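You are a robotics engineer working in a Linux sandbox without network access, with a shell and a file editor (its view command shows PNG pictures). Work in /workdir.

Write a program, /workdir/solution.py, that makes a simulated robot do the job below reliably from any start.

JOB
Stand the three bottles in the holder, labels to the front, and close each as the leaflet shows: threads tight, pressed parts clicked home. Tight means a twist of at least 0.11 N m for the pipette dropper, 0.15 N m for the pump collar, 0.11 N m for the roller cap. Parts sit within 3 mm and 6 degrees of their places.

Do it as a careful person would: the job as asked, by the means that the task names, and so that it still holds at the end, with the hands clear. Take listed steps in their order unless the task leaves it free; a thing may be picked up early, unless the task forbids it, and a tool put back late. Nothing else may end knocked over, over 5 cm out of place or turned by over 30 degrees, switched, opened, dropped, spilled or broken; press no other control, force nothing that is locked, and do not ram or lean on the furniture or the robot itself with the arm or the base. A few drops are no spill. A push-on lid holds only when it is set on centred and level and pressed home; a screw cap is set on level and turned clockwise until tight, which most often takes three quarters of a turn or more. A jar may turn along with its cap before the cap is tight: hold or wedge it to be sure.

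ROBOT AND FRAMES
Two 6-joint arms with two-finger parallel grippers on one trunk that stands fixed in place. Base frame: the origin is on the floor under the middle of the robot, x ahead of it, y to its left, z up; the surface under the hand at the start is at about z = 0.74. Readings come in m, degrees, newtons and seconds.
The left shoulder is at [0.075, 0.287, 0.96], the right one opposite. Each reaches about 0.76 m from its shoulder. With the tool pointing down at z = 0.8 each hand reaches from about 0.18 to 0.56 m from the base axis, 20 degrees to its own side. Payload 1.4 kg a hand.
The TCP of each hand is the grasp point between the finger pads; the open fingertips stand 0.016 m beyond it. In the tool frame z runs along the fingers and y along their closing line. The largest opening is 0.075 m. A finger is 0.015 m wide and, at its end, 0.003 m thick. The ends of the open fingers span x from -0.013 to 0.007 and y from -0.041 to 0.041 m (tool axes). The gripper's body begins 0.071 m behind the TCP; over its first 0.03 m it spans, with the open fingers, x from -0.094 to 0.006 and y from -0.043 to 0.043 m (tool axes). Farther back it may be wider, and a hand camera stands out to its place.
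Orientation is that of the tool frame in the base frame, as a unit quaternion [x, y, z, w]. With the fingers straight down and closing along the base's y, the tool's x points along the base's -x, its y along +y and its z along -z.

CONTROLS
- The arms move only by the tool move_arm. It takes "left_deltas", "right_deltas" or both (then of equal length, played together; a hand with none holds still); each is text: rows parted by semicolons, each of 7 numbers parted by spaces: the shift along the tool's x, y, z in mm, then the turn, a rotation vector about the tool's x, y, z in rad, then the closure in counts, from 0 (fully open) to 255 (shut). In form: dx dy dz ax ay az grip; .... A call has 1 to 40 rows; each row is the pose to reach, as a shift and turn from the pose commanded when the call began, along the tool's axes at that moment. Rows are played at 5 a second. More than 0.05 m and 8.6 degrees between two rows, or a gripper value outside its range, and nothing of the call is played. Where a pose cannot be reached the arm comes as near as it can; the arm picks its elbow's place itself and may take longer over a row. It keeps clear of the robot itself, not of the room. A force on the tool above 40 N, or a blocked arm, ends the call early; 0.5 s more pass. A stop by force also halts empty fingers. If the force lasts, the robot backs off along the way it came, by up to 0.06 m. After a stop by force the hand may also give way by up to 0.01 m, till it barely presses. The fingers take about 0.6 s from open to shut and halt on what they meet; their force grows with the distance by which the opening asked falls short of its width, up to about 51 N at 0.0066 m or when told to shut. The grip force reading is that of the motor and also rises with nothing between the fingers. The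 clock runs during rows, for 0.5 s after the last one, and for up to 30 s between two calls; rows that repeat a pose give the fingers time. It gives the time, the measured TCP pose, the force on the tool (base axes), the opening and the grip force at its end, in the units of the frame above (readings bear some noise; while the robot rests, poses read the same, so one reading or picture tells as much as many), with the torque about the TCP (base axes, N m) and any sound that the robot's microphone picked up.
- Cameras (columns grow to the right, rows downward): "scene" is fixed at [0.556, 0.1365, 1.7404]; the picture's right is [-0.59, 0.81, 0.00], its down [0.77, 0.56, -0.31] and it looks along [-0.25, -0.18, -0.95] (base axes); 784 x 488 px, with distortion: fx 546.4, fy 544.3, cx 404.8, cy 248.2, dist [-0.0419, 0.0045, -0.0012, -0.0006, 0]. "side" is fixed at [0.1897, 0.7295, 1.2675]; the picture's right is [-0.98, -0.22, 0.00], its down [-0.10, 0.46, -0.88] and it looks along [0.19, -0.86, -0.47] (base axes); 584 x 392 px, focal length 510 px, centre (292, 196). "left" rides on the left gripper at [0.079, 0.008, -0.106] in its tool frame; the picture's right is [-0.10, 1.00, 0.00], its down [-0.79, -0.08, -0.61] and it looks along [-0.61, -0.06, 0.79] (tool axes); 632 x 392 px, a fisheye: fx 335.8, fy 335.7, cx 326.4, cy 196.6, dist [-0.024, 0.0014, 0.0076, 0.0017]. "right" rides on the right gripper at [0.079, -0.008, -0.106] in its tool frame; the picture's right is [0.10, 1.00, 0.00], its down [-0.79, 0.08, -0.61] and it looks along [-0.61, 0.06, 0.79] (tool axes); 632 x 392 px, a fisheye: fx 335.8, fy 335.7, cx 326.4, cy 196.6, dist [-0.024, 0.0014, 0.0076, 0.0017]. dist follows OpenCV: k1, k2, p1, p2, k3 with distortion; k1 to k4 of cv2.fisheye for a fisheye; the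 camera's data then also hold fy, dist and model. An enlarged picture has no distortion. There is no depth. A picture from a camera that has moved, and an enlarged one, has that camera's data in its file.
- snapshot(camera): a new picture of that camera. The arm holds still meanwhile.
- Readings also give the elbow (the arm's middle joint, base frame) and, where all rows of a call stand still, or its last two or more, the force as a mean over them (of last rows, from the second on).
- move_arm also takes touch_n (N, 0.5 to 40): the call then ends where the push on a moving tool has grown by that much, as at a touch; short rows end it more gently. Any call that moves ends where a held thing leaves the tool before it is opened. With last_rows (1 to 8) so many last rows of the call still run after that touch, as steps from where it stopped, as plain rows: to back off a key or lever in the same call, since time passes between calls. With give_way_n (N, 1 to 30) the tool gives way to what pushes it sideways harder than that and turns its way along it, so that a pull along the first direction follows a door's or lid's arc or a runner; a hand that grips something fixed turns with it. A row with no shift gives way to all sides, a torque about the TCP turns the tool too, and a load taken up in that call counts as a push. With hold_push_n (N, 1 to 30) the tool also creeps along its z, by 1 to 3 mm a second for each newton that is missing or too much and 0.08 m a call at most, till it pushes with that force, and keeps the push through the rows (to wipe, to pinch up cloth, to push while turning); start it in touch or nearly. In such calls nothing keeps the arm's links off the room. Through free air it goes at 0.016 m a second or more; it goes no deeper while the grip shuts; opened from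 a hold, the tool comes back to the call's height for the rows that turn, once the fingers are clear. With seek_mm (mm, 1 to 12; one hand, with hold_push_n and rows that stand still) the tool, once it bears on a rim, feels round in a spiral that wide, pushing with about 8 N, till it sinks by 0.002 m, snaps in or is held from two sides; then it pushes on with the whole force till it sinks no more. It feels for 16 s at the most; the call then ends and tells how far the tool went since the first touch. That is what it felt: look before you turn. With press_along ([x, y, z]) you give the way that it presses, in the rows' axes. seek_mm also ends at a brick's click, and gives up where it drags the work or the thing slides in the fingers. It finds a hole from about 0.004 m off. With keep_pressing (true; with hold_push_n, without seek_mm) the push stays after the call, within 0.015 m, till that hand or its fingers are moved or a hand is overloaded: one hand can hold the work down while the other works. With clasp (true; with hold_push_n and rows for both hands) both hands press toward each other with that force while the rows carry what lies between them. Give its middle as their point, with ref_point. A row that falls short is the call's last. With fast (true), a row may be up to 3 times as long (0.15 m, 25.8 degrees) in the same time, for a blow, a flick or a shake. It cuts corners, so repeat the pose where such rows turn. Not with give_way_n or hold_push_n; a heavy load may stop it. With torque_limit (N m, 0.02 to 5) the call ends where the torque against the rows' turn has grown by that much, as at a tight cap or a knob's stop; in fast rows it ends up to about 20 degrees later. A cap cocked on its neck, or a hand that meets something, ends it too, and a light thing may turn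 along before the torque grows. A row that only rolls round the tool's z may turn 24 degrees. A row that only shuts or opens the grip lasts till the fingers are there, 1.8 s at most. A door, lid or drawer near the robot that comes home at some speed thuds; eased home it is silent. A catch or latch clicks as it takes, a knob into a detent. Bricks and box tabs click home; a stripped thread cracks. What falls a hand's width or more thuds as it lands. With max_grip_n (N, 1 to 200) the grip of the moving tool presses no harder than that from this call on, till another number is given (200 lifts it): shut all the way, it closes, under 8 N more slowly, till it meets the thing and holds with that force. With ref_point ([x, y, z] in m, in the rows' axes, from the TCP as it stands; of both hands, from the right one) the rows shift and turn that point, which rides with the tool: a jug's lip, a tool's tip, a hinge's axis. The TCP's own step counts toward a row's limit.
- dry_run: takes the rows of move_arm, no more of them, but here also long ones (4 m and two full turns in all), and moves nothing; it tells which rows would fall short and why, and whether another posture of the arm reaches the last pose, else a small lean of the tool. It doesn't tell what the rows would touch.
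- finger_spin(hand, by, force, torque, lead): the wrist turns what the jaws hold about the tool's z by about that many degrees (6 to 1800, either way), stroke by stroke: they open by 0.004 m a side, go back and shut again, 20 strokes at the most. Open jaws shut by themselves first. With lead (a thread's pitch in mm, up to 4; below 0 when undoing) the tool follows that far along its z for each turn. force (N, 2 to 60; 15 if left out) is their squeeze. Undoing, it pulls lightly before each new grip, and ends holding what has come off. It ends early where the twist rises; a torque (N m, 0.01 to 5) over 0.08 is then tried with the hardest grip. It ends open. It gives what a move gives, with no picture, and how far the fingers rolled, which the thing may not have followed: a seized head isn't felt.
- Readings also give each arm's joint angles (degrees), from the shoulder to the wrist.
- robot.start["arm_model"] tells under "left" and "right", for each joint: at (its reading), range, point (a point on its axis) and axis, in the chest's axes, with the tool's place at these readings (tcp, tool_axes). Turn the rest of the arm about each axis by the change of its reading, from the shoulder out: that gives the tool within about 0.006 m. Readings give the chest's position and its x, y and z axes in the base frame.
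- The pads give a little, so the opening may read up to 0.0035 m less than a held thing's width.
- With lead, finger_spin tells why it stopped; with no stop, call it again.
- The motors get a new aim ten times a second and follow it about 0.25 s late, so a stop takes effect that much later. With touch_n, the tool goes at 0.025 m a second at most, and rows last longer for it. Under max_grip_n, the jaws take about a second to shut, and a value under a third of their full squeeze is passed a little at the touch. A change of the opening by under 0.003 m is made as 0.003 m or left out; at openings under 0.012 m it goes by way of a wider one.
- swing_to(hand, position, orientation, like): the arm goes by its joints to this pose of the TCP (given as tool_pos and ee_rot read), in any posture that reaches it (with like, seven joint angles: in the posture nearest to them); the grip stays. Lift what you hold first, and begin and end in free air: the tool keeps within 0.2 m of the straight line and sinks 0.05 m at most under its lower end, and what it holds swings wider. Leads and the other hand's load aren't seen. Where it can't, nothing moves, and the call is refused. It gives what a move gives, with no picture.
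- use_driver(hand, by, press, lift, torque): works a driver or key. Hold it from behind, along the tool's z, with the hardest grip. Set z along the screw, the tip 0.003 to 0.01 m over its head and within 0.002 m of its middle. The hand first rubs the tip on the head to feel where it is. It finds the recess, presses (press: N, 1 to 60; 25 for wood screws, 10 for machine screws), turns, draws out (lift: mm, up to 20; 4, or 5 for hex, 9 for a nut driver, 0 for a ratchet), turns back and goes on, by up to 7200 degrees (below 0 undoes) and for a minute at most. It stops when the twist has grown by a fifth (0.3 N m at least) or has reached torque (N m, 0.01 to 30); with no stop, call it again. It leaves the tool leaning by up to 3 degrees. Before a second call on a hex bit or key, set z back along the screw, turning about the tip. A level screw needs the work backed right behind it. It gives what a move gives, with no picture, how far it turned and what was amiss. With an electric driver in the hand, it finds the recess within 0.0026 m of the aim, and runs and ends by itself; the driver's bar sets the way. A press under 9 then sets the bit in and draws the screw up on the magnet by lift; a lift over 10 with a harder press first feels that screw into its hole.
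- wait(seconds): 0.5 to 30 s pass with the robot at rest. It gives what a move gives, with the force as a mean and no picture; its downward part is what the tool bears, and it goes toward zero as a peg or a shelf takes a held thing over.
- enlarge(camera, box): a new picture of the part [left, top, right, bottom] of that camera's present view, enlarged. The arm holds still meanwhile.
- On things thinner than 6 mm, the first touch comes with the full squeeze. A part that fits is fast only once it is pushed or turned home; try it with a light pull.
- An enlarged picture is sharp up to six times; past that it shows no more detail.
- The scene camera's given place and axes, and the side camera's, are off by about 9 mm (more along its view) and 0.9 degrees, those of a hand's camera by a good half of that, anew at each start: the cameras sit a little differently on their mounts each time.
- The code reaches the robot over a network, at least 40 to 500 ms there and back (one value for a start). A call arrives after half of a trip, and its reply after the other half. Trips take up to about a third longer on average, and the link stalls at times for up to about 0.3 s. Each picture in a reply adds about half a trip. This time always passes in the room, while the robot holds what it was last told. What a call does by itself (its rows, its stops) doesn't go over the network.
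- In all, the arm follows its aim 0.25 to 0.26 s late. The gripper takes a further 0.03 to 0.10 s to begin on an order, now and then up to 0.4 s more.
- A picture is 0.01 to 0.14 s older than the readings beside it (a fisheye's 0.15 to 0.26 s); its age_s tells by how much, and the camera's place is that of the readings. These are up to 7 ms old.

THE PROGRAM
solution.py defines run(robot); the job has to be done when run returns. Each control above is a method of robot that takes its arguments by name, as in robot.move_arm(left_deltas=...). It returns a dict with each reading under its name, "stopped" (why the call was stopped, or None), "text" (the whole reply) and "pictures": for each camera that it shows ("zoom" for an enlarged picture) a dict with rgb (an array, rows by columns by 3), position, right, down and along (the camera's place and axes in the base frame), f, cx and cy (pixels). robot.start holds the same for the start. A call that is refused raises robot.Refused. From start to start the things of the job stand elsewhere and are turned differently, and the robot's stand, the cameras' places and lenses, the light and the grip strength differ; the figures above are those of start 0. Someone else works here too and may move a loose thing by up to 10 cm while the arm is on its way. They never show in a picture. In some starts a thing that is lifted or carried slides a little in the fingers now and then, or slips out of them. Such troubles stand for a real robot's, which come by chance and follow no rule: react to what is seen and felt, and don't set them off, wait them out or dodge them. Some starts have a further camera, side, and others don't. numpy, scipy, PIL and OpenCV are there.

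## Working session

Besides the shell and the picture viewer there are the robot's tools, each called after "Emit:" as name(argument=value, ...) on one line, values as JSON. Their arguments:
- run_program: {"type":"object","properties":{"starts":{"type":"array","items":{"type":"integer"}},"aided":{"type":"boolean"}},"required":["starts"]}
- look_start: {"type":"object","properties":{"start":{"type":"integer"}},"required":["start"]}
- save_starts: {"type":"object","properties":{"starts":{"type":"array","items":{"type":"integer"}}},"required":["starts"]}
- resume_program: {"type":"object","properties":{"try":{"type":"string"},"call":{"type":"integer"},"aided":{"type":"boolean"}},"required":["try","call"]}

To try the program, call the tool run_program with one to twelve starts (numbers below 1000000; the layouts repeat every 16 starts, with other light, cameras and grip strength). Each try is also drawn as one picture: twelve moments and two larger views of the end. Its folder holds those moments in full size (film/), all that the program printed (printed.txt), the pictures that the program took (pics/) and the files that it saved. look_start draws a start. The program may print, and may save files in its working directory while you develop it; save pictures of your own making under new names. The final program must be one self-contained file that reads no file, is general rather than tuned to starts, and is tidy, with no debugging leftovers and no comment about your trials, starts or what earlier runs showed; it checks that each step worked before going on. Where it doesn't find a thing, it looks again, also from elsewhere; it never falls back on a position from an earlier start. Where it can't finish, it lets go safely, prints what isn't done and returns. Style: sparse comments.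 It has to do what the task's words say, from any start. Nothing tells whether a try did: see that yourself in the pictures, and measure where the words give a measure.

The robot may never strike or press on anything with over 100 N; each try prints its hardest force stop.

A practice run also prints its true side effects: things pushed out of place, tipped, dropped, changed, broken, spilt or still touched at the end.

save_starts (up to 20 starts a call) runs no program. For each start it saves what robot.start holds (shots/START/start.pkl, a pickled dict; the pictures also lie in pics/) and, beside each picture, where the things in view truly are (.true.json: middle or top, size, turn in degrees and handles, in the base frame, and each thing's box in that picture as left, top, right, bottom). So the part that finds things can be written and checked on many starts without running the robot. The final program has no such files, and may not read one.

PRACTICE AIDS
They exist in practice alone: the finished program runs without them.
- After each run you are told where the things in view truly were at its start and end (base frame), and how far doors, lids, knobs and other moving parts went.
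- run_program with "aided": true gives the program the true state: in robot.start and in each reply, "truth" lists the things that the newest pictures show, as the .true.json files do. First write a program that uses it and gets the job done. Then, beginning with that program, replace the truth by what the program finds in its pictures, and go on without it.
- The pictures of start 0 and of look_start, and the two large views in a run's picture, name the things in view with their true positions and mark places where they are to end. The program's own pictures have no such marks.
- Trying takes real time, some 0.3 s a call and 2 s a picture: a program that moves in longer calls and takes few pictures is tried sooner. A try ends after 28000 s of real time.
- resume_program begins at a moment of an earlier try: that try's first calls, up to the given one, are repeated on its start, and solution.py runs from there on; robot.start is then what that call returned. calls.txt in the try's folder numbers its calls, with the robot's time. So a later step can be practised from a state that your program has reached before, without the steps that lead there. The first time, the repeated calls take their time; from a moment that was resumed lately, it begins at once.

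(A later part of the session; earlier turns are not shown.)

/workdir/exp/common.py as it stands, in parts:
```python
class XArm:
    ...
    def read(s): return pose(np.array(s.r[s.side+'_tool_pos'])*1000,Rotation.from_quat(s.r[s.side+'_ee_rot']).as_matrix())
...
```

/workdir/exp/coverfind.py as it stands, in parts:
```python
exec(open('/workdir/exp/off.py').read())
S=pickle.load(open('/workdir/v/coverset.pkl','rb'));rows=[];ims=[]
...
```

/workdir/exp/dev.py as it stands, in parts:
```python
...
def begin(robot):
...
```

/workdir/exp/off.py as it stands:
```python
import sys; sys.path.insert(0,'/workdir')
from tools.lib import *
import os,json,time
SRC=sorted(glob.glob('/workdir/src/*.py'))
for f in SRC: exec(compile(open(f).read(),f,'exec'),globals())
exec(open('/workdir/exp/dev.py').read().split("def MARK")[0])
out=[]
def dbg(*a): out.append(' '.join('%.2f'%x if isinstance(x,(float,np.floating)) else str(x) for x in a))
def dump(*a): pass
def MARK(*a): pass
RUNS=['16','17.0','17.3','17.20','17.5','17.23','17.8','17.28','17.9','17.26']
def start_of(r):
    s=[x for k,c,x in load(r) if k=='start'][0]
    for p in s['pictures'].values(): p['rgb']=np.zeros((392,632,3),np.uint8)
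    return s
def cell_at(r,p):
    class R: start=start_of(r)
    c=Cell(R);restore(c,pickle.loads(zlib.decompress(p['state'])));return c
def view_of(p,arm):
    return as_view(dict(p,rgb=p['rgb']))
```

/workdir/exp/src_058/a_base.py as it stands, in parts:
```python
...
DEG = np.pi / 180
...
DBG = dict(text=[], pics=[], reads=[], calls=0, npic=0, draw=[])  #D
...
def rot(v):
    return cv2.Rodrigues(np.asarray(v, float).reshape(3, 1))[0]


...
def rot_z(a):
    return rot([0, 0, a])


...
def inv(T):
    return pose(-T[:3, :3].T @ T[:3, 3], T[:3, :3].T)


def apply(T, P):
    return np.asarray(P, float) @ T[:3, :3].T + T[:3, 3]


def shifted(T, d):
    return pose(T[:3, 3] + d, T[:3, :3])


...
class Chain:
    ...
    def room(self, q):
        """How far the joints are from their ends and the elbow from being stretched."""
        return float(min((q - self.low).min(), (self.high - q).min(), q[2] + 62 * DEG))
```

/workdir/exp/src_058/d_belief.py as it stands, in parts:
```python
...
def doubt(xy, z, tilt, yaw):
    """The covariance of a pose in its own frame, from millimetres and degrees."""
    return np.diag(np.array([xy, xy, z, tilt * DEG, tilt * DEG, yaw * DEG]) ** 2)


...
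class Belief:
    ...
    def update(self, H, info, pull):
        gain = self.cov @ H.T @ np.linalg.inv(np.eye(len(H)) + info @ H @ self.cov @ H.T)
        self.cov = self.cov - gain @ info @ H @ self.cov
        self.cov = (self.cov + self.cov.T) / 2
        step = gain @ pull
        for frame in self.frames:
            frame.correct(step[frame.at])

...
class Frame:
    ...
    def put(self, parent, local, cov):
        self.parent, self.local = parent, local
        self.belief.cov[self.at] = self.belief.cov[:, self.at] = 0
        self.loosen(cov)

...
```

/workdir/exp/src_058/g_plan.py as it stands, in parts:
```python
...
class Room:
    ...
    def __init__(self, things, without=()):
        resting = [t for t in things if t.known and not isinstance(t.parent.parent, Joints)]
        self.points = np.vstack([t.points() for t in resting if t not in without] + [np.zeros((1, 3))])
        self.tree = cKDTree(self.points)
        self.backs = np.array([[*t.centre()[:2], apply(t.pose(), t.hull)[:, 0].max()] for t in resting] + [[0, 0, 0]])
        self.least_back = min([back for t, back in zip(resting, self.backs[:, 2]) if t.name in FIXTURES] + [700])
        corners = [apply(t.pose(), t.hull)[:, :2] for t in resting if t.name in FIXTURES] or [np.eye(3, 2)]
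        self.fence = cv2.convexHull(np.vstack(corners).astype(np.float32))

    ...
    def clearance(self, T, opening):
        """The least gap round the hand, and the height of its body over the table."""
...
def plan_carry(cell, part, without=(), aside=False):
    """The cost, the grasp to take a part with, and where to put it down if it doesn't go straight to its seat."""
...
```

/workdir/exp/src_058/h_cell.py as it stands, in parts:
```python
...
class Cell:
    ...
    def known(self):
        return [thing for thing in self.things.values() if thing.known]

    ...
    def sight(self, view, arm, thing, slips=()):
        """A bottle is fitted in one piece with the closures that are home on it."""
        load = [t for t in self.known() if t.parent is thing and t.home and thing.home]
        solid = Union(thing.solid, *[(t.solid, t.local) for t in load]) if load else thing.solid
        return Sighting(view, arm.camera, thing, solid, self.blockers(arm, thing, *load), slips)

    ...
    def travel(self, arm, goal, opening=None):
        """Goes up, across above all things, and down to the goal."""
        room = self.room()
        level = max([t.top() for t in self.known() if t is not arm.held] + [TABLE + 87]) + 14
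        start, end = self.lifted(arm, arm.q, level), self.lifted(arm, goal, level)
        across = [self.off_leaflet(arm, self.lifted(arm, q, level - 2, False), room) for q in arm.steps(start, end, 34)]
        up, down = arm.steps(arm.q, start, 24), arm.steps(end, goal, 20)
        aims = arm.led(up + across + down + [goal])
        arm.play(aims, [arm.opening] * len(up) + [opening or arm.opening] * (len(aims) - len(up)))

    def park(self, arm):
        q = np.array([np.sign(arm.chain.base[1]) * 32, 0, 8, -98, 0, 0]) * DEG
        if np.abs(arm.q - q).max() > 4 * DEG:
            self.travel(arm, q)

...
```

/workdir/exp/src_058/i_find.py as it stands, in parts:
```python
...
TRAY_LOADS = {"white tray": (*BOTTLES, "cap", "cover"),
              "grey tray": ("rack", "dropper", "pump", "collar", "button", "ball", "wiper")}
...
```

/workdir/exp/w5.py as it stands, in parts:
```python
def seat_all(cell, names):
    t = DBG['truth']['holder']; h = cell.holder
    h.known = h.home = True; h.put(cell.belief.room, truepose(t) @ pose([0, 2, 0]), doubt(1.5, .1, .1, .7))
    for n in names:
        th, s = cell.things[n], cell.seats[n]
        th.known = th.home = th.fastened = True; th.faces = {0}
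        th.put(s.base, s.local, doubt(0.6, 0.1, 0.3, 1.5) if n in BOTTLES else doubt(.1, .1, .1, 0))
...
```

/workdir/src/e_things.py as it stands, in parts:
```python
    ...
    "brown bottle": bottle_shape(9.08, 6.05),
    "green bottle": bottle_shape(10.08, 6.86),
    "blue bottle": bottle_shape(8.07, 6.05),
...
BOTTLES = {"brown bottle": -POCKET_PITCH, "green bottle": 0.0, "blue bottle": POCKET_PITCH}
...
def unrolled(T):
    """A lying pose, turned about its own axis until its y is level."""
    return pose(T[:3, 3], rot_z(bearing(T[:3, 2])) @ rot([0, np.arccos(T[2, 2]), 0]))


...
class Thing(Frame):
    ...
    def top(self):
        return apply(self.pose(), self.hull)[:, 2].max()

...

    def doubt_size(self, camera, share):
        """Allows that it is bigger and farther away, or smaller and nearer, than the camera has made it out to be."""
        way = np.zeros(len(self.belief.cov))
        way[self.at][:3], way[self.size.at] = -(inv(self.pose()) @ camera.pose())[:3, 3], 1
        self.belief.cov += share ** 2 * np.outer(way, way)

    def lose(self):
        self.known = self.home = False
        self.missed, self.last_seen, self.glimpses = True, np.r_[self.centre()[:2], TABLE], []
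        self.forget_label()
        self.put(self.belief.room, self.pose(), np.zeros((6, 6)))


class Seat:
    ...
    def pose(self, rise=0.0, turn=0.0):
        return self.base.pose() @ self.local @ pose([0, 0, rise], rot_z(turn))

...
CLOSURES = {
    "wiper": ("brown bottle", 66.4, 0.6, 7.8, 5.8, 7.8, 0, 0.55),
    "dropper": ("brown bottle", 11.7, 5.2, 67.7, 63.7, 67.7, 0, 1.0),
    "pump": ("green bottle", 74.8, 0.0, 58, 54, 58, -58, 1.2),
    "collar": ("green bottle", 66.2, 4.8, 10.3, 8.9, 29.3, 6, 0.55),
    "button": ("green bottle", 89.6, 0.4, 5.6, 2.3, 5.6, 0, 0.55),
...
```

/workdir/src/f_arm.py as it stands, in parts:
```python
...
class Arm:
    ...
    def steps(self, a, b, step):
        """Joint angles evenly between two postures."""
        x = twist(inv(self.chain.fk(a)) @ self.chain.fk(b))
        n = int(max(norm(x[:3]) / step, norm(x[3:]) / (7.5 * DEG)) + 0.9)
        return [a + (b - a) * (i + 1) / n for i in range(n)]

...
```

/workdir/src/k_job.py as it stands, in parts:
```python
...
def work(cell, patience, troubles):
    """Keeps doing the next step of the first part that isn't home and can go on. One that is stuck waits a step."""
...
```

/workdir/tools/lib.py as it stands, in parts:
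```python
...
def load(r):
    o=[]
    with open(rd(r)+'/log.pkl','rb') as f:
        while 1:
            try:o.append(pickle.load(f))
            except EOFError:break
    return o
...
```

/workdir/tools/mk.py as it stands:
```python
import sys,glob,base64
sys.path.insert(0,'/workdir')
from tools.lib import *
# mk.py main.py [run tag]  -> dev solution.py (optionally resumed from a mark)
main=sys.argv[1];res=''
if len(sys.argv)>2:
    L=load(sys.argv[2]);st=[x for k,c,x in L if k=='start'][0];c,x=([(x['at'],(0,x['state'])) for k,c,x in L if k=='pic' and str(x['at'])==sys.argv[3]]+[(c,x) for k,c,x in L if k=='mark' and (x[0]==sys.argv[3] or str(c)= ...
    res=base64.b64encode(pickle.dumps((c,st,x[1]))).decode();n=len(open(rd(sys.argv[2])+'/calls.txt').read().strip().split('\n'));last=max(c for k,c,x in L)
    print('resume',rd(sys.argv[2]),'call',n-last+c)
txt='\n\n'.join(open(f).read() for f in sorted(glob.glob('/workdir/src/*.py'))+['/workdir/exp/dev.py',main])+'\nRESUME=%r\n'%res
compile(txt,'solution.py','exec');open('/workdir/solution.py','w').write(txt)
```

```bash
cd /workdir && grep -E "seen|drags|FAILED|left cover|Error" $(ls -d runs/*_start1040 | tail -1)/log.txt | sed -E 's/(0\.[0-9]{2})[0-9]+/\1/g' | cut -c1-200
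```

```text
[6]  drags? [ 0.48 -2.37 27.49] [0.81, 0.53, 0.81, 0.81] 8.783 <green  [ 393 -103  763  837] y-136 t0>
[8]  drags? [-0.81 -3.31 31.08] [0.76, 0.45, 0.50] 0.10 <green  [ 393 -103  754  828] y-134 t0>
[18]  seen [-0.64 -0.41 11.54] <cover [ 392 -102  827  875] y-81 t1> <green  [ 393 -103  754  828] y-134 t1>
[26]  left cover [ 0.27  0.22 60.26] [-0.48 -0.55 -0.46] <cover [ 393 -102  816  863] y-81 t0>
```

```bash
cd /workdir; cat > exp/o_fall.py <<'E'
exec(open('/workdir/exp/off.py').read())
L=load('56.160');x=[x for k,c,x in L if k=='mark' and x[0]=='cover'][0]
def fresh():
    c=cell_at('56.160',dict(state=x[1]));return c
def lay(c,name,centre,heading):
    b=c.things[name];b.home=False
    T=pose(R=rot_z(heading)@rot([0,np.pi/2,0]));T=shifted(T,np.array(centre)-apply(T,b.middle))
    b.put(c.belief.room,T,doubt(1,1,1,1));return b
for load_ in (True,False):
  for cen,h in (((327,-309,761),100),((330,-50,757),150),((420,60,757),20),((450,40,757),-90),((400,200,761),-150)):
    c=fresh();b=lay(c,'green bottle',cen,h*DEG)
    if not load_:
        for n in('pump','collar','button'): c.things[n].known=False
    cost,g,T=plan_carry(c,b)
    tool=T@inv(inv(g.tool())@unrolled(b.pose()))
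    print(load_,cen,h,'cost %.1f'%cost,g.arm.side,'hold',g.hold.height,'spin %d lean %d'%(g.spin/DEG,g.lean/DEG),'to',T[:3,3].round(),'up %.2f'%T[2,2],'gap/body',np.round(c.room(b).clearance(tool,g.hold.opening),1))
E
python3 exp/o_fall.py
```

```text
True (327, -309, 761) 100 cost 10.3 right hold 52 spin 180 lean 34 to [ 386. -277.  746.] up 0.99 gap/body [11.9 27.9]
True (330, -50, 757) 150 cost 10.5 left hold 52 spin 180 lean 0 to [458. 213. 761.] up 0.00 gap/body [19.2 47. ]
True (420, 60, 757) 20 cost 10.6 left hold 52 spin 0 lean 14 to [452. 220. 761.] up 0.00 gap/body [11.  44.6]
True (450, 40, 757) -90 cost 10.8 left hold 52 spin 0 lean 22 to [452. 220. 761.] up 0.00 gap/body [12.2 43.2]
True (400, 200, 761) -150 cost 8.9 left hold 52 spin 180 lean 0 to [456. 245. 761.] up 0.00 gap/body [10.8 47. ]
False (327, -309, 761) 100 cost 4.8 right hold 52 spin 180 lean 34 to [ 338. -292.  746.] up 0.99 gap/body [14.2 27.9]
False (330, -50, 757) 150 cost 8.9 left hold 52 spin 180 lean 8 to [458. 213. 761.] up 0.00 gap/body [18.5 45.9]
False (420, 60, 757) 20 cost 9.5 left hold 52 spin 0 lean 14 to [452. 220. 761.] up 0.00 gap/body [11.  44.6]
False (450, 40, 757) -90 cost 10.3 left hold 52 spin 0 lean 22 to [452. 220. 761.] up 0.00 gap/body [12.2 43.2]
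False (400, 200, 761) -150 cost 4.9 right hold 52 spin 180 lean 34 to [ 338. -292.  746.] up 0.99 gap/body [14.2 27.9]
```

```bash
cd /workdir && grep -v "#D$" src/i_find.py
```

```text
# ---------------------------------------------------------------- finding

# Colours as ranges of the logarithms of red over green, blue over green, and brightness over white.
PAINTS = {
    "light": ([-0.22, -0.3, -0.6], [0.22, 0.16, 2]),
    "grey": ([-0.2, -0.2, -1.25], [0.2, 0.2, 2]),
    "black": ([-0.3, -0.4, -9], [0.4, 0.3, -0.7]),
    "brown": ([0.35, -9, -9], [9, -0.17, -0.1]),
    "green": ([-9, -9, -9], [0.0, -0.22, 2]),
    "blue": ([-9, 0.45, -9], [0.1, 9, 2]),
    "sky": ([-9, 0.16, -9], [-0.14, 0.56, 2]),
    "gold": ([0.08, -9, -0.9], [0.42, -0.4, 2]),
}


def patch(x, y, z, half_x, half_y):
    return Box([x - half_x, y - half_y, z], [x + half_x, y + half_y, z]).skin()[::2]


def core(name, low=-99, high=99):
    P = SHAPES[name].skin() * [0.75, 0.75, 1]
    return P[(P[:, 2] >= low) & (P[:, 2] <= high)]


# The colours that tell each thing, with points that show them; the first one leads the search.
COLOURS = {
    "rack": [("sky", patch(0, 0, RACK_TOP, 22, 12))],
    "white tray": [("light", patch(0, 0, 0, 75, 100))],
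    "holder": [(paint, patch(k * POCKET_PITCH, 0, 24.5, 4, 4)) for paint, k in (("green", 0), ("brown", -1), ("blue", 1))],
    "brown bottle": [("brown", core("brown bottle", 55))],
    "green bottle": [("green", core("green bottle", 55))],
    "blue bottle": [("blue", core("blue bottle", 55))],
    "dropper": [("gold", core("dropper", 55, 69)), ("black", core("dropper", 78))],
    "cap": [("black", core("cap"))],
    "collar": [("grey", core("collar"))],
    "button": [("black", core("button"))],
    "ball": [("light", core("ball"))],
    "wiper": [("light", core("wiper"))],
    "pump": [("light", core("pump", 0))],
    "cover": [("grey", core("cover"))],
}
FALLEN_COLOURS = {name: [(name.split()[0], core(name, high=24))] for name in BOTTLES}
# Things that neither colour nor size tells from other things; they need a closer fit.
PLAIN = ("collar", "button", "ball", "wiper", "pump", "white tray", "grey tray")
TRAY_LOADS = {"white tray": (*BOTTLES, "cap", "cover"),
              "grey tray": ("rack", "dropper", "pump", "collar", "button", "ball", "wiper")}
# Places that the rack offers: its two holes, and its tray on either side.
ON_RACK = {
    "pump": [pose([x, 0, RACK_TOP]) for x in (-36, 36)],
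    "dropper": [pose([x, 0, RACK_TOP - 53.2]) for x in (-36, 36)],
    "grey tray": [pose([0, y, 0]) for y in (-72, 72)],
}
# Tilts in degrees at which things are looked for. A bottle that has fallen may also lean on something.
UPRIGHT, LYING, LEANING = (0,), (90,), (108, 72, 126, 54, 28)


def paint_map(view, paint):
    if paint not in view.maps:
        dullest = view.soft.min(2)
        white = np.median(view.soft[dullest >= np.percentile(dullest, 80)], 0)
        x = np.log((view.soft + 4) / (white + 4))
        tones = np.dstack([x[..., 0] - x[..., 1], x[..., 2] - x[..., 1], x.max(2)])
        low, high = PAINTS[paint]
        view.maps[paint] = np.clip(0.5 + np.minimum(tones - low, high - tones).min(2) / 0.16, 0, 1).astype(np.float32)
    return view.maps[paint]


def paint_share(view, paint, points):
    uv = view.project(points)
    return float(view.sample(paint_map(view, paint), uv).mean())


def colour_fit(view, colours, T):
    return np.prod([min(1.0, paint_share(view, paint, apply(T, P)) / 0.55) for paint, P in colours])


def rests(name, tilt):
    """The poses in which a thing may rest on the level zero with its axis so tilted, at every turn that looks different."""
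    solid = SHAPES[name]
    hull, radius = solid.hull(), bounds(solid)[1]
    if tilt:
        R = rot([0, {("wiper", 90): 71, ("pump", 90): 82}.get((name, tilt), tilt) * DEG, 0])
        resting = pose([0, 0, -(hull @ R[2]).min()], R)
        sweep, step = 2 * np.pi, min(20 * DEG, 4.5 / radius)
    else:
        resting = np.eye(4)
        sweep = 0.1 if isinstance(solid, Lathe) else np.pi / 2 if "bottle" in name else 2 * np.pi if name == "holder" else np.pi
        step = min(15 * DEG, 7.0 / radius)
    return [pose(R=rot_z(a)) @ resting for a in np.linspace(0, sweep, int(np.ceil(sweep / step)), endpoint=False)]


def likely_places(view, camera, name, tilt, most):
    """Slides the thing's outline over the parts of the picture that have its colour; the best poses in the room."""
    colours = FALLEN_COLOURS[name] if name in BOTTLES and tilt > 45 else COLOURS[name]
    solid, (paint, points), poses, level = SHAPES[name], colours[0], rests(name, tilt), FIXTURES.get(name, TABLE + 2)
    key, radius, hull = points.mean(0), bounds(solid)[1], solid.hull()
    height = apply(poses[0], key)[2]
    pixel = (camera[2, 3] - level - height) / view.f * 1.1
    shrink = int(np.clip(round(radius / 45 / pixel), 1, 4))
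    view, pixel = view.reduced(shrink), pixel * shrink
    blur = max(3, int(np.ptp(points, axis=0)[:2].min() / pixel))
    fits = cv2.blur(paint_map(view, paint), (blur, blur)) > 0.35
    fits &= cv2.blur(view.edge_maps(1).max(0), (int(2 * radius / pixel),) * 2) > (0.08 if name == CLEAR else 0.2)
    uv = np.argwhere(fits[::2, ::2])[:, ::-1] * 2
    places = view.on_level(camera, uv, level + height)
    near = np.linalg.norm(places - camera[:3, 3], axis=1) < 620
    tiles = (uv[near] // (110 if shrink < 3 else 55)) @ [1, 100]
    back, found = inv(camera), []
    for tile in np.unique(tiles):
        here = places[near][tiles == tile]
        for rest in poses:
            T = shifted(rest, here.mean(0) - apply(rest, key))
            score = view.match(solid, back @ T, (here - here.mean(0)) @ back[:3, :3].T, 1, most=60, whole=True)
            T = shifted(T, here[score.argmax()] - here.mean(0))
            found.append((score.max() * colour_fit(view, colours, back @ T), T))
    best = []
    for score, T in sorted(found, key=lambda pair: -pair[0]):
        apart = [np.abs(apply(T, hull) - apply(B, hull)).max() for B in best]
        if score > 0.2 and len(best) < most and min(apart, default=np.inf) > 4 + radius / 4:
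            best.append(T)
    return best


def suppose(cell, arm, thing, T):
    """Takes the thing to be where a picture suggests; T rests on the middle level between table and tray."""
    centre, fixture = apply(T, thing.middle), thing.name in FIXTURES
    level = FIXTURES.get(thing.name, TRAY_FLOOR if cell.in_tray(centre) else TABLE + 1)
    T = raised(T, level - FIXTURES.get(thing.name, TABLE + 2))
    if fixture or (stands(T) and cell.in_tray(centre, 12)):
        cov = doubt(60, 0.2, 0.15, 5) if fixture else doubt(60, 0.4, 1.5, 8)
    else:
        cov = doubt(60, 2, 2, 8) if stands(T) else doubt(60, 5, 9, 7)
    thing.put(cell.belief.room, T, about(T, centre, cov))
    seen, H, _ = cell.belief.relative(arm.camera, thing)
    across = np.linalg.svd(apply(seen, thing.middle)[None])[2][1:]
    H = across @ seen[:3, :3] @ adjoint(pose(-thing.middle))[:3] @ H
    cell.belief.assume(H, np.zeros(2), [1 + thing.radius / 40] * 2)


def place_guess(cell, arm, thing, parent, T):
    thing.forget_label()
    if parent is None:
        suppose(cell, arm, thing, T)
    elif parent.name == "rack":
        thing.put(parent, T, doubt(1.2, 0.3, 1 * (thing.name not in FIXTURES), 0.3))
    else:
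        thing.put(parent, T, doubt(0.7, 2.5, 1.5, 2) if T[2, 2] == 1 else doubt(2, 3, 5, 2))


def overlaps(cell, thing):
    P = apply(thing.pose(), thing.skin * [0.7, 0.7, 1])
    others = [t for t in cell.known() if thing not in (t, t.parent)]
    return any(t.solid.inside(apply(inv(t.pose()), P)).mean() > 0.15 for t in others if thing.parent is cell.belief.room)


def lacks_neck(cell, arm, view, bottle, T):
    """A bottle's outline hardly tells its ends apart, but the colour where the neck should be does."""
    P = apply(T, core(bottle.name, SHOULDER + 3))
    P = P[~view.hidden(P, [(BOTTLE_BODY, T), *cell.blockers(arm, bottle)])]
    return len(P) > 10 and paint_share(view, COLOURS[bottle.name][0][0], P) < 0.35


def test_guess(cell, arm, view, thing, parent, T):
    """How well the picture bears a guess out, all round the outline and over enough of it, and the sighting."""
    place_guess(cell, arm, thing, parent, T)
    sighting = None if overlaps(cell, thing) else cell.sight(view, arm, thing)
    if not sighting or not sighting.support:
        return 0.0, None
    fit, plain = sighting.fit, thing.name in PLAIN and parent is not cell.things["rack"]
    if not stands(T):
        plain = thing.name not in ("dropper", "pump")
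    whole = len(view.visible_edges(thing.solid, fit.T, [(parent.solid, fit.T @ inv(T))] if parent else (), 4.0, True)[0])
    score = min(fit.support, fit.weakest + (0.2 if plain else 0.3)) * min(1.0, fit.count / max(whole, 1) / 0.65)
    if thing.name in BOTTLES and lacks_neck(cell, arm, view, thing, fit.T):
        score -= 0.2
    if parent and parent.name in BOTTLES and colour_fit(view, COLOURS[thing.name], fit.T) < 0.4:
        score -= 0.2
    return score + 0.1 * (not plain), sighting


def guesses_for(cell, arm, view, thing, tilts):
    name, camera, guesses = thing.name, arm.camera.pose(), []
    rack, seat = cell.things["rack"], cell.seats.get(name)
    for tilt in tilts:
        if not tilt and name in ON_RACK:
            guesses += [(rack, T) for T in ON_RACK[name] if rack.known]
        elif name in BOTTLES or tilt not in LEANING:
            most = 2 if tilt in LEANING else 7 if name == CLEAR else 4
            guesses += [(None, T) for T in likely_places(view, camera, name, tilt, most)]
    if seat and seat.base.known and thing.last_seen is not None:
        if colour_fit(view, COLOURS[name], inv(camera) @ seat.pose(seat.rest)) > 0.4:
            cocked = [turned(pose(seat.entry * UP), 14 * DEG * rot_z(a)[0], seat.lip * UP) for a in SPINS[::6]]
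            guesses += [(seat.base, seat.local @ T) for T in [pose(seat.rest / 2 * UP), *cocked * (seat.entry < 30)]]
    return guesses


def confirmed(cell, arm, thing):
    """A part that has fallen over or is away from the work has to show alike from two sides: one view may mistake
    its ends, or take a picture on the leaflet for it."""
    centre, axis, eye = thing.centre(), thing.pose()[:3, 2], arm.camera.place()
    twice = any(norm(centre - c) < 18 and axis @ a > 0.9 and norm(eye - e) > 80 for c, a, e in thing.glimpses)
    thing.glimpses.append((centre, axis, eye))
    fallen = thing.last_seen is not None and not stands(thing.pose())
    return twice or not (fallen or (len(cell.trays()) == 2 and cell.room().within(centre) < -10))


def cut_off(arm, view, centre, radius):
    P = apply(inv(arm.camera.pose()), centre)
    return not view.shows(view.project(P), 0.7 * radius * view.f / P[2])


def search(cell, arm, view, things, tilts, least):
    """Looks for things in a wide picture. A part counts as found once a close picture bears it out."""
    guesses = [(test_guess(cell, arm, view, thing, *guess)[0], thing.centre(), thing, *guess)
               for thing in things if not thing.known for guess in guesses_for(cell, arm, view, thing, tilts)]
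    guesses = sorted((g for g in guesses if g[0] > least - 0.15), key=lambda g: -g[0])
    while guesses:
        promise, centre, thing, *_ = guesses[0]
        near = [norm(g[1] - centre) < max(14, thing.radius * (g[2] is thing and len(tilts) > 1)) for g in guesses]
        rivals = [g[2:] for g, is_rival in zip(guesses, near) if is_rival]
        close = view if thing.name in FIXTURES else arm.picture(centre, 1.15 * thing.span)
        scores, sightings = zip(*[test_guess(cell, arm, close, *rival) for rival in rivals])
        if max(scores) > least:
            thing, *guess = rivals[np.argmax(scores)]
            place_guess(cell, arm, thing, *guess)
            sightings[np.argmax(scores)].learn()
            thing.known = thing.name in FIXTURES or confirmed(cell, arm, thing)
            if thing.known and thing.name in BOTTLES and stands(thing.pose()):
                read_label(cell, arm, close, thing)
        elif promise > least - 0.1 and thing.last_seen is not None and cut_off(arm, close, centre, thing.radius):
            if cell.room().within(centre) > -10 and all(norm(centre - c) > 30 for c, *_ in thing.glimpses):
                thing.glimpses.append((centre, np.zeros(3), arm.camera.place()))
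        guesses = [g for g, is_rival in zip(guesses, near) if not (is_rival or g[2].known)]


def read_label(cell, arm, view, bottle):
    """Rules out the bottle's faces that show no print, and turns its axes so that its front is one of the others."""
    area = np.array([[x, -17.6, z] for x in np.linspace(-10, 10, 21) for z in np.linspace(36, 52, 17)])
    seen, prints = inv(arm.camera.pose()) @ bottle.pose(), {}
    for face in sorted(bottle.faces):
        T = seen @ pose(R=rot_z(face * np.pi / 2))
        P = apply(T, area)
        shown = view.shows(view.project(P)) & ~view.hidden(P, cell.blockers(arm, bottle))
        pixels = T[:3, 1] @ unit(P.mean(0)) * view.f / norm(P.mean(0))
        if pixels > 0.6 and shown.mean() > 0.7:
            slope = view.sample(view.slope, view.project(P[shown])).mean() - 1.2 * view.grain
            prints[face] = slope * np.sqrt(pixels) / np.linalg.norm(view.sample(view.soft, view.project(P[shown])).mean(0))
    faces = bottle.faces - {face for face, amount in prints.items() if amount < 0.007} or {0, 1, 2, 3}
    if prints and max(prints.values()) > 0.022:
        faces = {max(prints, key=prints.get)}
    bottle.rename_axes(min(faces) * np.pi / 2 * UP)
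    bottle.faces = {face - min(faces) for face in faces}


def lookout(cell, arm, target, turn=0.0, distance=380.0, slant=14 * DEG):
    """Takes the camera to a distance from the target, with the target slanted from the fingers' line."""
    options = []
    for lean in LEANS[5:10]:
        T = tool_pose([0, 0, 0], bearing(target - arm.chain.base) + turn, lean)
        T = shifted(T, target - apply(T, arm.mount[:3, 3] + distance * np.array([-np.sin(slant), 0, np.cos(slant)])))
        options.append((posture_cost(arm, cell.room(), T, arm.opening, 0) + (lean / (15 * DEG)) ** 2, T))
    cost, T = min(options, key=lambda option: option[0])
    if cost < 20:
        cell.make_way(arm)
        cell.travel(arm, arm.reach(T), WIDEST)
        cell.look_at_fingers(arm)
    return cost < 20


def in_plain_view(cell, arm, view, thing):
    P = apply(inv(arm.camera.pose()), thing.points()[::7])
    return (view.shows(view.project(P), 12) & ~view.hidden(P, cell.blockers(arm, thing))).mean() > 0.85


def look_over(cell, arm, place, wanted, least):
    """Checks what is known about a place, and looks for the wanted things there."""
    view = arm.picture(place, 380)
    for thing in cell.known():
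        if thing.name in FIXTURES:
            cell.see(view, arm, thing)
        elif thing.loose() and norm(thing.centre() - place) < 140 and in_plain_view(cell, arm, view, thing):
            if not (cell.see(view, arm, thing, 0.4) or cell.look(arm, thing.centre(), 1.3 * thing.span, thing)[0]):
                thing.lose()
    fixtures = [t for t in cell.things.values() if t.name in FIXTURES and t in wanted]
    lost = [t for t in cell.things.values() if t.name not in FIXTURES and t.last_seen is not None]
    parts = [t for t in cell.things.values() if t in wanted and t not in fixtures + lost and not t.known]
    for thing in fixtures:
        search(cell, arm, view, [thing], UPRIGHT, least)
    search(cell, arm, view, [t for t in parts if t.name == "dropper"], LYING, least)
    search(cell, arm, view, parts, UPRIGHT, least)
    if sum(not t.known for t in parts) <= 3:
        search(cell, arm, view, [t for t in parts if t.name != "dropper"], LYING, least)
    search(cell, arm, view, lost, UPRIGHT + LYING + LEANING, least)
    if any(t.known for t in parts):
        search(cell, arm, view, fixtures, UPRIGHT, least)


def table_places(near):
    places = [np.array([x, y, TABLE]) for x in (460, 300, 600) for y in range(-500, 501, 250)]
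    return sorted(places, key=lambda place: norm(place - near))


def look_at_place(cell, place, turn, wanted, least=0.56, arms=None):
    for arm in arms or cell.arms[::1 if place[1] > -20 else -1]:
        if lookout(cell, arm, place, turn):
            return look_over(cell, arm, place, wanted, least)


def survey(cell):
    """Each arm looks at the holder and then at the tray on its side. Tall things have to be found before any is moved."""
    for arm in cell.arms:
        cell.park(arm)
        cell.look_at_fingers(arm)
    for y in (-140, 0):
        if not cell.holder.known:
            look_at_place(cell, np.array([460, y, TABLE]), 0, [cell.holder])
    find(cell, cell.holder)
    for arm, (name, load) in list(zip(cell.arms, TRAY_LOADS.items()))[::-1]:
        tray, parts = cell.things[name], [cell.things[part] for part in load]
        for turn in (0, 0.5, -0.5):
            if lookout(cell, arm, cell.holder.place(), turn) and all(cell.look(arm, cell.holder.place(), 380, cell.holder)):
                break
        place = cell.holder.place() + [-20, np.sign(arm.chain.base[1]) * 260, 0]
        for turn in (0, 0, 0.8, -0.8):
            look_at_place(cell, place, turn, [tray, *parts], arms=[arm])
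            seen = [thing.place()[:2] for thing in parts if thing.known]
            if len(seen) == len(parts) and tray.known:
                break
            if tray.known or seen:
                place = np.r_[tray.place()[:2] if tray.known else np.mean(seen, 0), TABLE]
    for name in TRAY_LOADS["white tray"]:
        find(cell, cell.things[name])


def views_for(cell, thing):
    """Where to look for a thing: where it was last seen, from several sides, and then all over the table, less strictly."""
    homes = [t.place() for t in cell.trays() if thing.name in TRAY_LOADS[t.name]]
    near = thing.last_seen if thing.last_seen is not None else (homes + [np.array([460, 0, TABLE])])[0]
    views = [(near, turn, 0.56) for turn in (0, 0.9, -0.9)] + [(place, 0, 0.56) for place in table_places(near)[:5]]
    return views + [(near, turn, 0.48) for turn in (0.45, -0.45)] + [(place, 0.4, 0.5) for place in table_places(near)]


def look_for(cell, thing, views):
    for place, turn, least in views:
        before = len(thing.glimpses)
        if not thing.known:
            look_at_place(cell, place, turn, [thing], least)
        for other in (0.7, -0.7, 0) if len(thing.glimpses) > before else ():
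            if not thing.known and abs(other - turn) > 0.4:
                look_at_place(cell, np.r_[thing.glimpses[-1][0][:2], TABLE], other, [thing], least)
    thing.missed = False


def find(cell, thing):
    look_for(cell, thing, views_for(cell, thing))
    if not thing.known:
        raise Lost("the %s is nowhere to be seen" % thing.name)


def look_for_missed(cell):
    """What has just gone missing may be in a hand's way, so it is looked for at once."""
    for thing in cell.things.values():
        if thing.missed:
            look_for(cell, thing, views_for(cell, thing)[:3])


def find_label(cell, bottle):
    """Looks at the faces that may bear the label, from the handiest sides first, until one is left."""
    tried = []
    while len(bottle.faces) > 1:
        views = []
        for face, arm, aside in product(bottle.faces, cell.arms, (0, 0.6, -0.6, 1.0, -1.0)):
            heading = bearing(bottle.pose()[:3, 1]) + face * np.pi / 2 + aside
            turn = wrap(heading - bearing(bottle.place() - arm.chain.base))
            if all(arm is not other or abs(turn - before) > 0.3 for other, before in tried):
                views.append((abs(turn) + abs(aside) + (face > 0) + norm(bottle.place() - arm.chain.base) / 200, arm, turn))
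        if not views:
            return
        tried.append(min(views, key=lambda view: view[0])[1:])
        arm, turn = tried[-1]
        if lookout(cell, arm, bottle.centre(), turn, 240, 32 * DEG):
            view = arm.picture(bottle.centre(), 1.2 * bottle.span)
            if not cell.see(view, arm, bottle, 0.4):
                bottle.lose()
                raise Failed("the %s isn't where it was" % bottle.name)
            read_label(cell, arm, view, bottle)
```

```bash
cd /workdir && python3 - <<'E'
import sys; sys.path.insert(0,'/workdir')
from tools.ed import *
sub('src/h_cell.py','if t.parent is thing and t.home and thing.home]','if t.parent is thing and t.home and thing.name in BOTTLES]')
sub('src/h_cell.py','[t.top() for t in self.known() if t is not arm.held]','[t.top() for t in self.known() if not t.carried()]')
sub('src/g_plan.py','t.known and not isinstance(t.parent.parent, Joints)]','t.known and not t.carried()]')
sub('src/e_things.py','''    def doubt_size(''','''    def carried(self):
        return self.parent.carried() if isinstance(self.parent, Thing) else self.parent is not self.belief.room

    def doubt_size(''')
E
grep -n "\.home" src/*.py | grep -v "#D" | cut -c1-170
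cat > exp/w6.py <<'E'
exec(open('/dev/null').read())
E
sed -n '1,/^def run/p' exp/w5.py | head -n -1 > exp/w6.py; cat >> exp/w6.py <<'E'
_attempt=attempt
def attempt(cell,step,*a):
    t=_attempt(cell,step,*a)
    if t: print('[%d]'%DBG['calls'],t)
    return t
def run(robot):
    start = dict(robot.start)
    start['pictures'] = {s: robot.snapshot(camera=s)['pictures'][s] for s in ('left', 'right')}
    start['truth'] = robot.snapshot(camera='scene')['truth']
    robot.start = start
    c = begin(robot); DBG['keep'] = True
    seat_all(c, [*BOTTLES, 'wiper', 'dropper', 'pump', 'collar', 'button'])
    c.holder.home = False
    P={n:18 for n in(*BOTTLES,*CLOSURES)};tr={}
    def first():
        g=c.things['green bottle'];g.lose();g.known=True
        keep=dict(TRAY_LOADS);TRAY_LOADS['white tray']=('cap','cover');TRAY_LOADS['grey tray']=('rack','ball')
        g.last_seen,seen=None,g.last_seen
        attempt(c,survey);TRAY_LOADS.update(keep);g.known=False;g.last_seen=seen
    steps(c,('survey',first),('work',lambda:work(c,P,tr)),('inspect',lambda:attempt(c,inspect)),('work2',lambda:work(c,P,tr)),('park',lambda:[c.park(a) for a in c.arms]))
    print('not home',[n for n in P if not c.things[n].home],'t=%.0f'%DBG.get('clock',0))
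E
python3 tools/mk.py exp/w6.py
```

```text
src/e_things.py:111:        self.known = self.just_set = self.fastened = self.home = self.missed = False
src/e_things.py:149:        self.known = self.home = False
src/g_plan.py:199:            elif not (seat.base.home or seat.base is cell.holder):
src/h_cell.py:68:        load = [t for t in self.known() if t.parent is thing and t.home and thing.name in BOTTLES]
src/h_cell.py:86:            cov = doubt(0.4, 0, 0.4, 1) if thing.home else doubt(0.5, 2.5, 1.5, 1)
src/h_cell.py:102:            view.anchored |= thing.home and best.support > 0.6 and best.fit.weakest > 0.3 and best.fit.count > 60
src/k_job.py:34:    part.home = is_home(cell, part)
src/k_job.py:35:    if part.home and part.name in BOTTLES:
src/k_job.py:37:    elif part.home:
src/k_job.py:128:        ready = [name for name in patience if patience[name] > 0 and not cell.things[name].home
src/k_job.py:129:                 and all(cell.things[other].home for other in comes_after(name))]
src/k_job.py:143:    tops = {bottle: cell.things[name] for name, (bottle, *_) in CLOSURES.items() if cell.things[name].home}
src/k_job.py:164:        if not cell.things[name].home:
```

Emit:
resume_program(try="runs/059_start1040", call=445, aided=true)

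```text
start 1040: the program ran to its end; ended at 1426 s after 232 calls; force stops 0; side effects: none; picture: runs/069_start1040/film.png
truly, at the start (base frame, m): capping holder middle [0.39, -0.1, 0.758], turned -134.0 degrees; dropper show bottle middle [0.471, 0.17, 0.781], turned -86.0 degrees; spray show bottle middle [0.395, 0.249, 0.781], turned -86.0 degrees; roller show bottle middle [0.47, 0.254, 0.781], turned -86.0 degrees; spray pump middle [0.442, -0.356, 0.789], turned -90.0 degrees; neck wiper middle [0.375, -0.271, 0.75], turned -91.0 degrees; pipette dropper middle [0.362, -0.264, 0.756], turned -162.0 degrees; pump collar middle [0.375, -0.37, 0.751], turned -90.0 degrees; spray button middle [0.302, -0.32, 0.751], turned -90.0 degrees; spray cover middle [0.328, 0.244, 0.767], turned -86.0 degrees; roller ball middle [0.375, -0.32, 0.755], turned -90.0 degrees; roller cap middle [0.356, 0.162, 0.759], turned -86.0 degrees; closure tray middle [0.37, -0.32, 0.774], turned -90.0 degrees; face cloth middle [0.546, 0.416, 0.758], its own corners [[0.644, 0.504, 0.756], [0.455, 0.505, 0.747], [0.446, 0.353, 0.747], [0.644, 0.326, 0.751]], 39% lying open; face cloth tray middle [0.545, 0.415, 0.76], turned -90.0 degrees; show bottle tray middle [0.403, 0.207, 0.745], turned -86.0 degrees
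truly, at the end (base frame, m): capping holder middle [0.39, -0.1, 0.758], turned -134.0 degrees; dropper show bottle middle [0.437, -0.056, 0.791], turned -136.0 degrees; spray show bottle middle [0.373, -0.084, 0.793], turned -133.0 degrees; roller show bottle middle [0.349, -0.149, 0.791], turned -136.0 degrees; spray pump middle [0.36, -0.072, 0.793], turned -133.0 degrees; pipette dropper middle [0.437, -0.056, 0.815], turned 123.0 degrees; pump collar middle [0.347, -0.06, 0.793], turned -133.0 degrees; spray button middle [0.33, -0.044, 0.793], turned 47.0 degrees; spray cover middle [0.41, 0.178, 0.767], turned -72.0 degrees; roller cap middle [0.349, -0.149, 0.832], turned -103.0 degrees
[114] the green bottle is nowhere to be seen
not home ['green bottle', 'button', 'cover'] t=1426
```

```bash
cd /workdir && grep -E "=====|FOUND|FAILED|put down|left green|plan|Error|rivals" $(ls -d runs/*_start1040 | tail -1)/log.txt | sed -E 's/(0\.[0-9]{2})[0-9]+/\1/g' | cut -c1-170 | head -70
```

```text
[0] ===== survey t=0 real 0
[9]  rivals [('rack', 1.07, 0), ('rack', 1.07, 0)]
[9]  FOUND rack [ 447.05 -321.51  776.  ] [ 0. -0.  1.] <rack [ 370 -320  740  808] y-90 t0>
[9]  rivals [('grey tray', 1.08, 0)]
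[9]  FOUND grey tray [ 371.86 -325.99  749.95] [0. 0. 1.] 
[10]  rivals [('ball', 0.84, 0)]
[10]  FOUND ball [ 381.01 -326.39  755.21] [-0.  0.  1.] <ball [ 375 -320  744  766] y-90 t0>
[15]  rivals [('white tray', 0.99, 0)]
[15]  FOUND white tray [409.43 209.21 750.  ] [ 0. -0.  1.] <white  [403 207 740 751] y-86 t0>
[16]  rivals [('cap', 0.94, 0)]
[16]  FOUND cap [361.8  163.51 759.71] [ 0.01 -0.    1.  ] <cap [356 162 744 775] y-86 t0>
[17]  rivals [('cover', 0.87, 0)]
[17]  FOUND cover [417.4  179.27 767.32] [-0.01 -0.    1.  ] <cover [410 178 744 791] y-72 t0>
[17] ===== work t=847 real 36
[17] ===== green bottle t=847 real 36
[23]  rivals [('green bottle', 0.36, 108)]
[32]  rivals [('green bottle', 0.38, 108)]
[40]  rivals [('green bottle', 0.0, 126), ('green bottle', 0.56, 108)]
[50]  rivals [('green bottle', 0.0, 14), ('green bottle', 0.34, 0)]
[57]  rivals [('green bottle', 0.0, 14), ('green bottle', 0.23, 0)]
[60]  rivals [('green bottle', 0.0, 14)]
[66]  rivals [('green bottle', 0.75, 108), ('green bottle', 0.3, 28)]
[67]  rivals [('green bottle', 0.25, 14), ('green bottle', 0.3, 14)]
[71]  rivals [('green bottle', 0.3, 54), ('green bottle', 0.33, 14)]
[74]  rivals [('green bottle', 0.24, 126)]
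[75]  rivals [('green bottle', 0.27, 14), ('green bottle', 0.13, 14)]
[78]  rivals [('green bottle', 0.0, 54), ('green bottle', 0.35, 28)]
[114] ===== ball t=1192 real 432
[123] ===== held ball t=1210 real 444
[126] ===== over ball t=1214 real 449
[141] ===== cap t=1237 real 477
[152] ===== held cap t=1262 real 494
[155] ===== over cap t=1267 real 501
[166] ===== cap t=1285 real 523
[202] ===== inspect t=1349 real 608
[228] ===== work2 t=1420 real 666
[228] ===== park t=1420 real 666
[229] ===== end t=1426 real 668
```

```bash
cd /workdir && ls src exp | head -120 && diff -r src exp/src_058 | head -300
```

```text
exp:
B1.pkl
B13.pkl
B6.pkl
D6.pkl
body.py
cal6.pkl
coax.py
common.py
covercal.py
covercal2.py
coverfind.py
coverfind2.py
covermodel.py
coverset.py
dev.py
dims6.py
dims6b.py
drop.py
drop2.py
e2.py
e3.py
e4.py
e5.py
e6.py
fallchk.py
fchk.py
final_043.py
final_058.py
first.pkl
firstlook.py
hang.py
held.py
lostchk.py
lostpics.py
m1.py
m2.py
m3.py
missfix.py
mount6.pkl
o_fall.py
off.py
off6.py
p1.py
p2.py
p3.py
p3s.py
planat.py
planchk.py
play.py
probe.py
probe2.py
pumpsup.py
r1.py
r140.py
ratio.py
rep1001.py
s1.py
s2.py
slipchk.py
solution_dev_last.py
src_043
src_058
src_ctx10
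src_ctx11a
src_ctx12a
src_ctx13a
src_ctx4
src_ctx5
src_ctx6
src_ctx8
src_ctx9
t1.py
t2.py
t3.pkl
t3.py
t4.py
t5.py
unioncal.py
unioncal2.py
unioncal3.py
unioncal4.py
unioncal5.py
w1.py
w2.py
w3.py
w3a.py
w4.py
w5.py
w6.py
zchk.py

src:
a_base.py
b_shapes.py
c_vision.py
d_belief.py
e_things.py
f_arm.py
g_plan.py
h_cell.py
i_find.py
j_hands.py
k_job.py
diff -r src/e_things.py exp/src_058/e_things.py
5d4
< POCKET_DEPTH = HOLDER_TOP - POCKET_FLOOR
139,141d137
<     def carried(self):
<         return self.parent.carried() if isinstance(self.parent, Thing) else self.parent is not self.belief.room
< 
209,210c205,206
<         place = [BOTTLES[name], 0, POCKET_FLOOR]
<         return Seat(things["holder"], place, 0, POCKET_DEPTH, POCKET_DEPTH - 4, POCKET_DEPTH, 0, 0.6, keyed=True)
---
>         depth = HOLDER_TOP - POCKET_FLOOR
>         return Seat(things["holder"], [BOTTLES[name], 0, POCKET_FLOOR], 0, depth, depth - 4, depth, 0, 0.6, keyed=True)
diff -r src/g_plan.py exp/src_058/g_plan.py
30c30
<         resting = [t for t in things if t.known and not t.carried()]
---
>         resting = [t for t in things if t.known and not isinstance(t.parent.parent, Joints)]
diff -r src/h_cell.py exp/src_058/h_cell.py
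68c68
<         load = [t for t in self.known() if t.parent is thing and t.home and thing.name in BOTTLES]
---
>         load = [t for t in self.known() if t.parent is thing and t.home and thing.home]
145c145
<         level = max([t.top() for t in self.known() if not t.carried()] + [TABLE + 87]) + 14
---
>         level = max([t.top() for t in self.known() if t is not arm.held] + [TABLE + 87]) + 14
diff -r src/j_hands.py exp/src_058/j_hands.py
134,162d133
< def drags_bottle(cell, arm, seat):
<     """Lifts a closure that is at its bottle's mouth a little, and tells whether the bottle hangs on it."""
<     part, bottle = arm.held, seat.base
<     if norm(seat.offset(part)[:2]) > 7 or seat.offset(part)[2] > seat.entry + 18:
<         return False
<     for _ in range(3):
<         if seat.offset(part)[2] < seat.entry + 7:
<             arm.follow(arm.line(raised(arm.tool.pose(), 6), 6))
<     view, standing, off, fits = arm.picture(seat.mouth(), 170), bottle.local, seat.offset(part), []
<     cell.see(view, arm, cell.holder)
<     for shift in (np.zeros(3), off, off - seat.caught * UP, off - seat.entry * UP):
<         bottle.local = standing @ pose(shift)
<         sighting = cell.sight(view, arm, bottle, [(bottle, doubt(1, 1.5, 2, 2))])
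<         fits += [sighting.fit] * (sighting.support > 0.45)
<     bottle.local = standing
<     seen = max(fits, key=lambda fit: fit.support, default=None)
<     dbg(' drags?', off, [f.support for f in fits], seen and (arm.camera.pose() @ seen.T)[2, 3] - bottle.place()[2], TRUTH(bottle.name))  #D
<     return bool(seen) and (arm.camera.pose() @ seen.T)[2, 3] > bottle.place()[2] + 4
< 
< 
< def shake_off(cell, arm, seat):
<     """A bottle may cling to a closure that has missed. It is shaken off while its foot is still in the pocket."""
<     for _ in range(5):
<         if not drags_bottle(cell, arm, seat):
<             return
<         rock(arm, arm.aim_for(arm.q))
<     raise Failed("the %s clings to the %s" % (seat.base.name, arm.held.name))
< 
< 
173,174d143
<     if gap > POCKET_DEPTH - 4 and seat.offset(part)[2] < seat.entry + 5:
<         shake_off(cell, arm, seat)
209c178,180
< def rock(arm, middle):
---
> def rub(arm):
>     """Rocks the wrist all ways while the part bears lightly on a bevel, so that it slides off it into the mouth."""
>     middle = arm.aim_for(arm.q, 2) + SHOULDER_ONLY * LEAD[1]
214,218d184
< 
< 
< def rub(arm):
<     """Rocks the wrist all ways while the part bears lightly on a bevel, so that it slides off it into the mouth."""
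<     rock(arm, arm.aim_for(arm.q, 2) + SHOULDER_ONLY * LEAD[1])
diff -r src/k_job.py exp/src_058/k_job.py
81a82,101
> def drags_bottle(cell, arm, seat):
>     """Lifts a closure that is at its bottle's mouth a little, and tells whether the bottle hangs on it."""
>     part, bottle = arm.held, seat.base
>     if norm(seat.offset(part)[:2]) > 7 or seat.offset(part)[2] > seat.entry + 18:
>         return False
>     for _ in range(2):
>         if seat.offset(part)[2] < seat.entry + 5:
>             arm.follow(arm.line(raised(arm.tool.pose(), 6), 6))
>     view, standing, off, fits = arm.picture(seat.mouth(), 170), bottle.local, seat.offset(part), []
>     cell.see(view, arm, cell.holder)
>     for shift in (np.zeros(3), off, off - seat.caught * UP):
>         bottle.local = standing @ pose(shift)
>         sighting = cell.sight(view, arm, bottle, [(bottle, doubt(1, 1.5, 2, 2))])
>         fits += [sighting.fit] * (sighting.support > 0.45)
>     bottle.local = standing
>     seen = max(fits, key=lambda fit: fit.support, default=None)
>     dbg(' drags?', off, [f.support for f in fits], seen and (arm.camera.pose() @ seen.T)[2, 3] - bottle.place()[2], TRUTH(bottle.name))  #D
>     return bool(seen) and (arm.camera.pose() @ seen.T)[2, 3] > bottle.place()[2] + 4
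> 
> 
```

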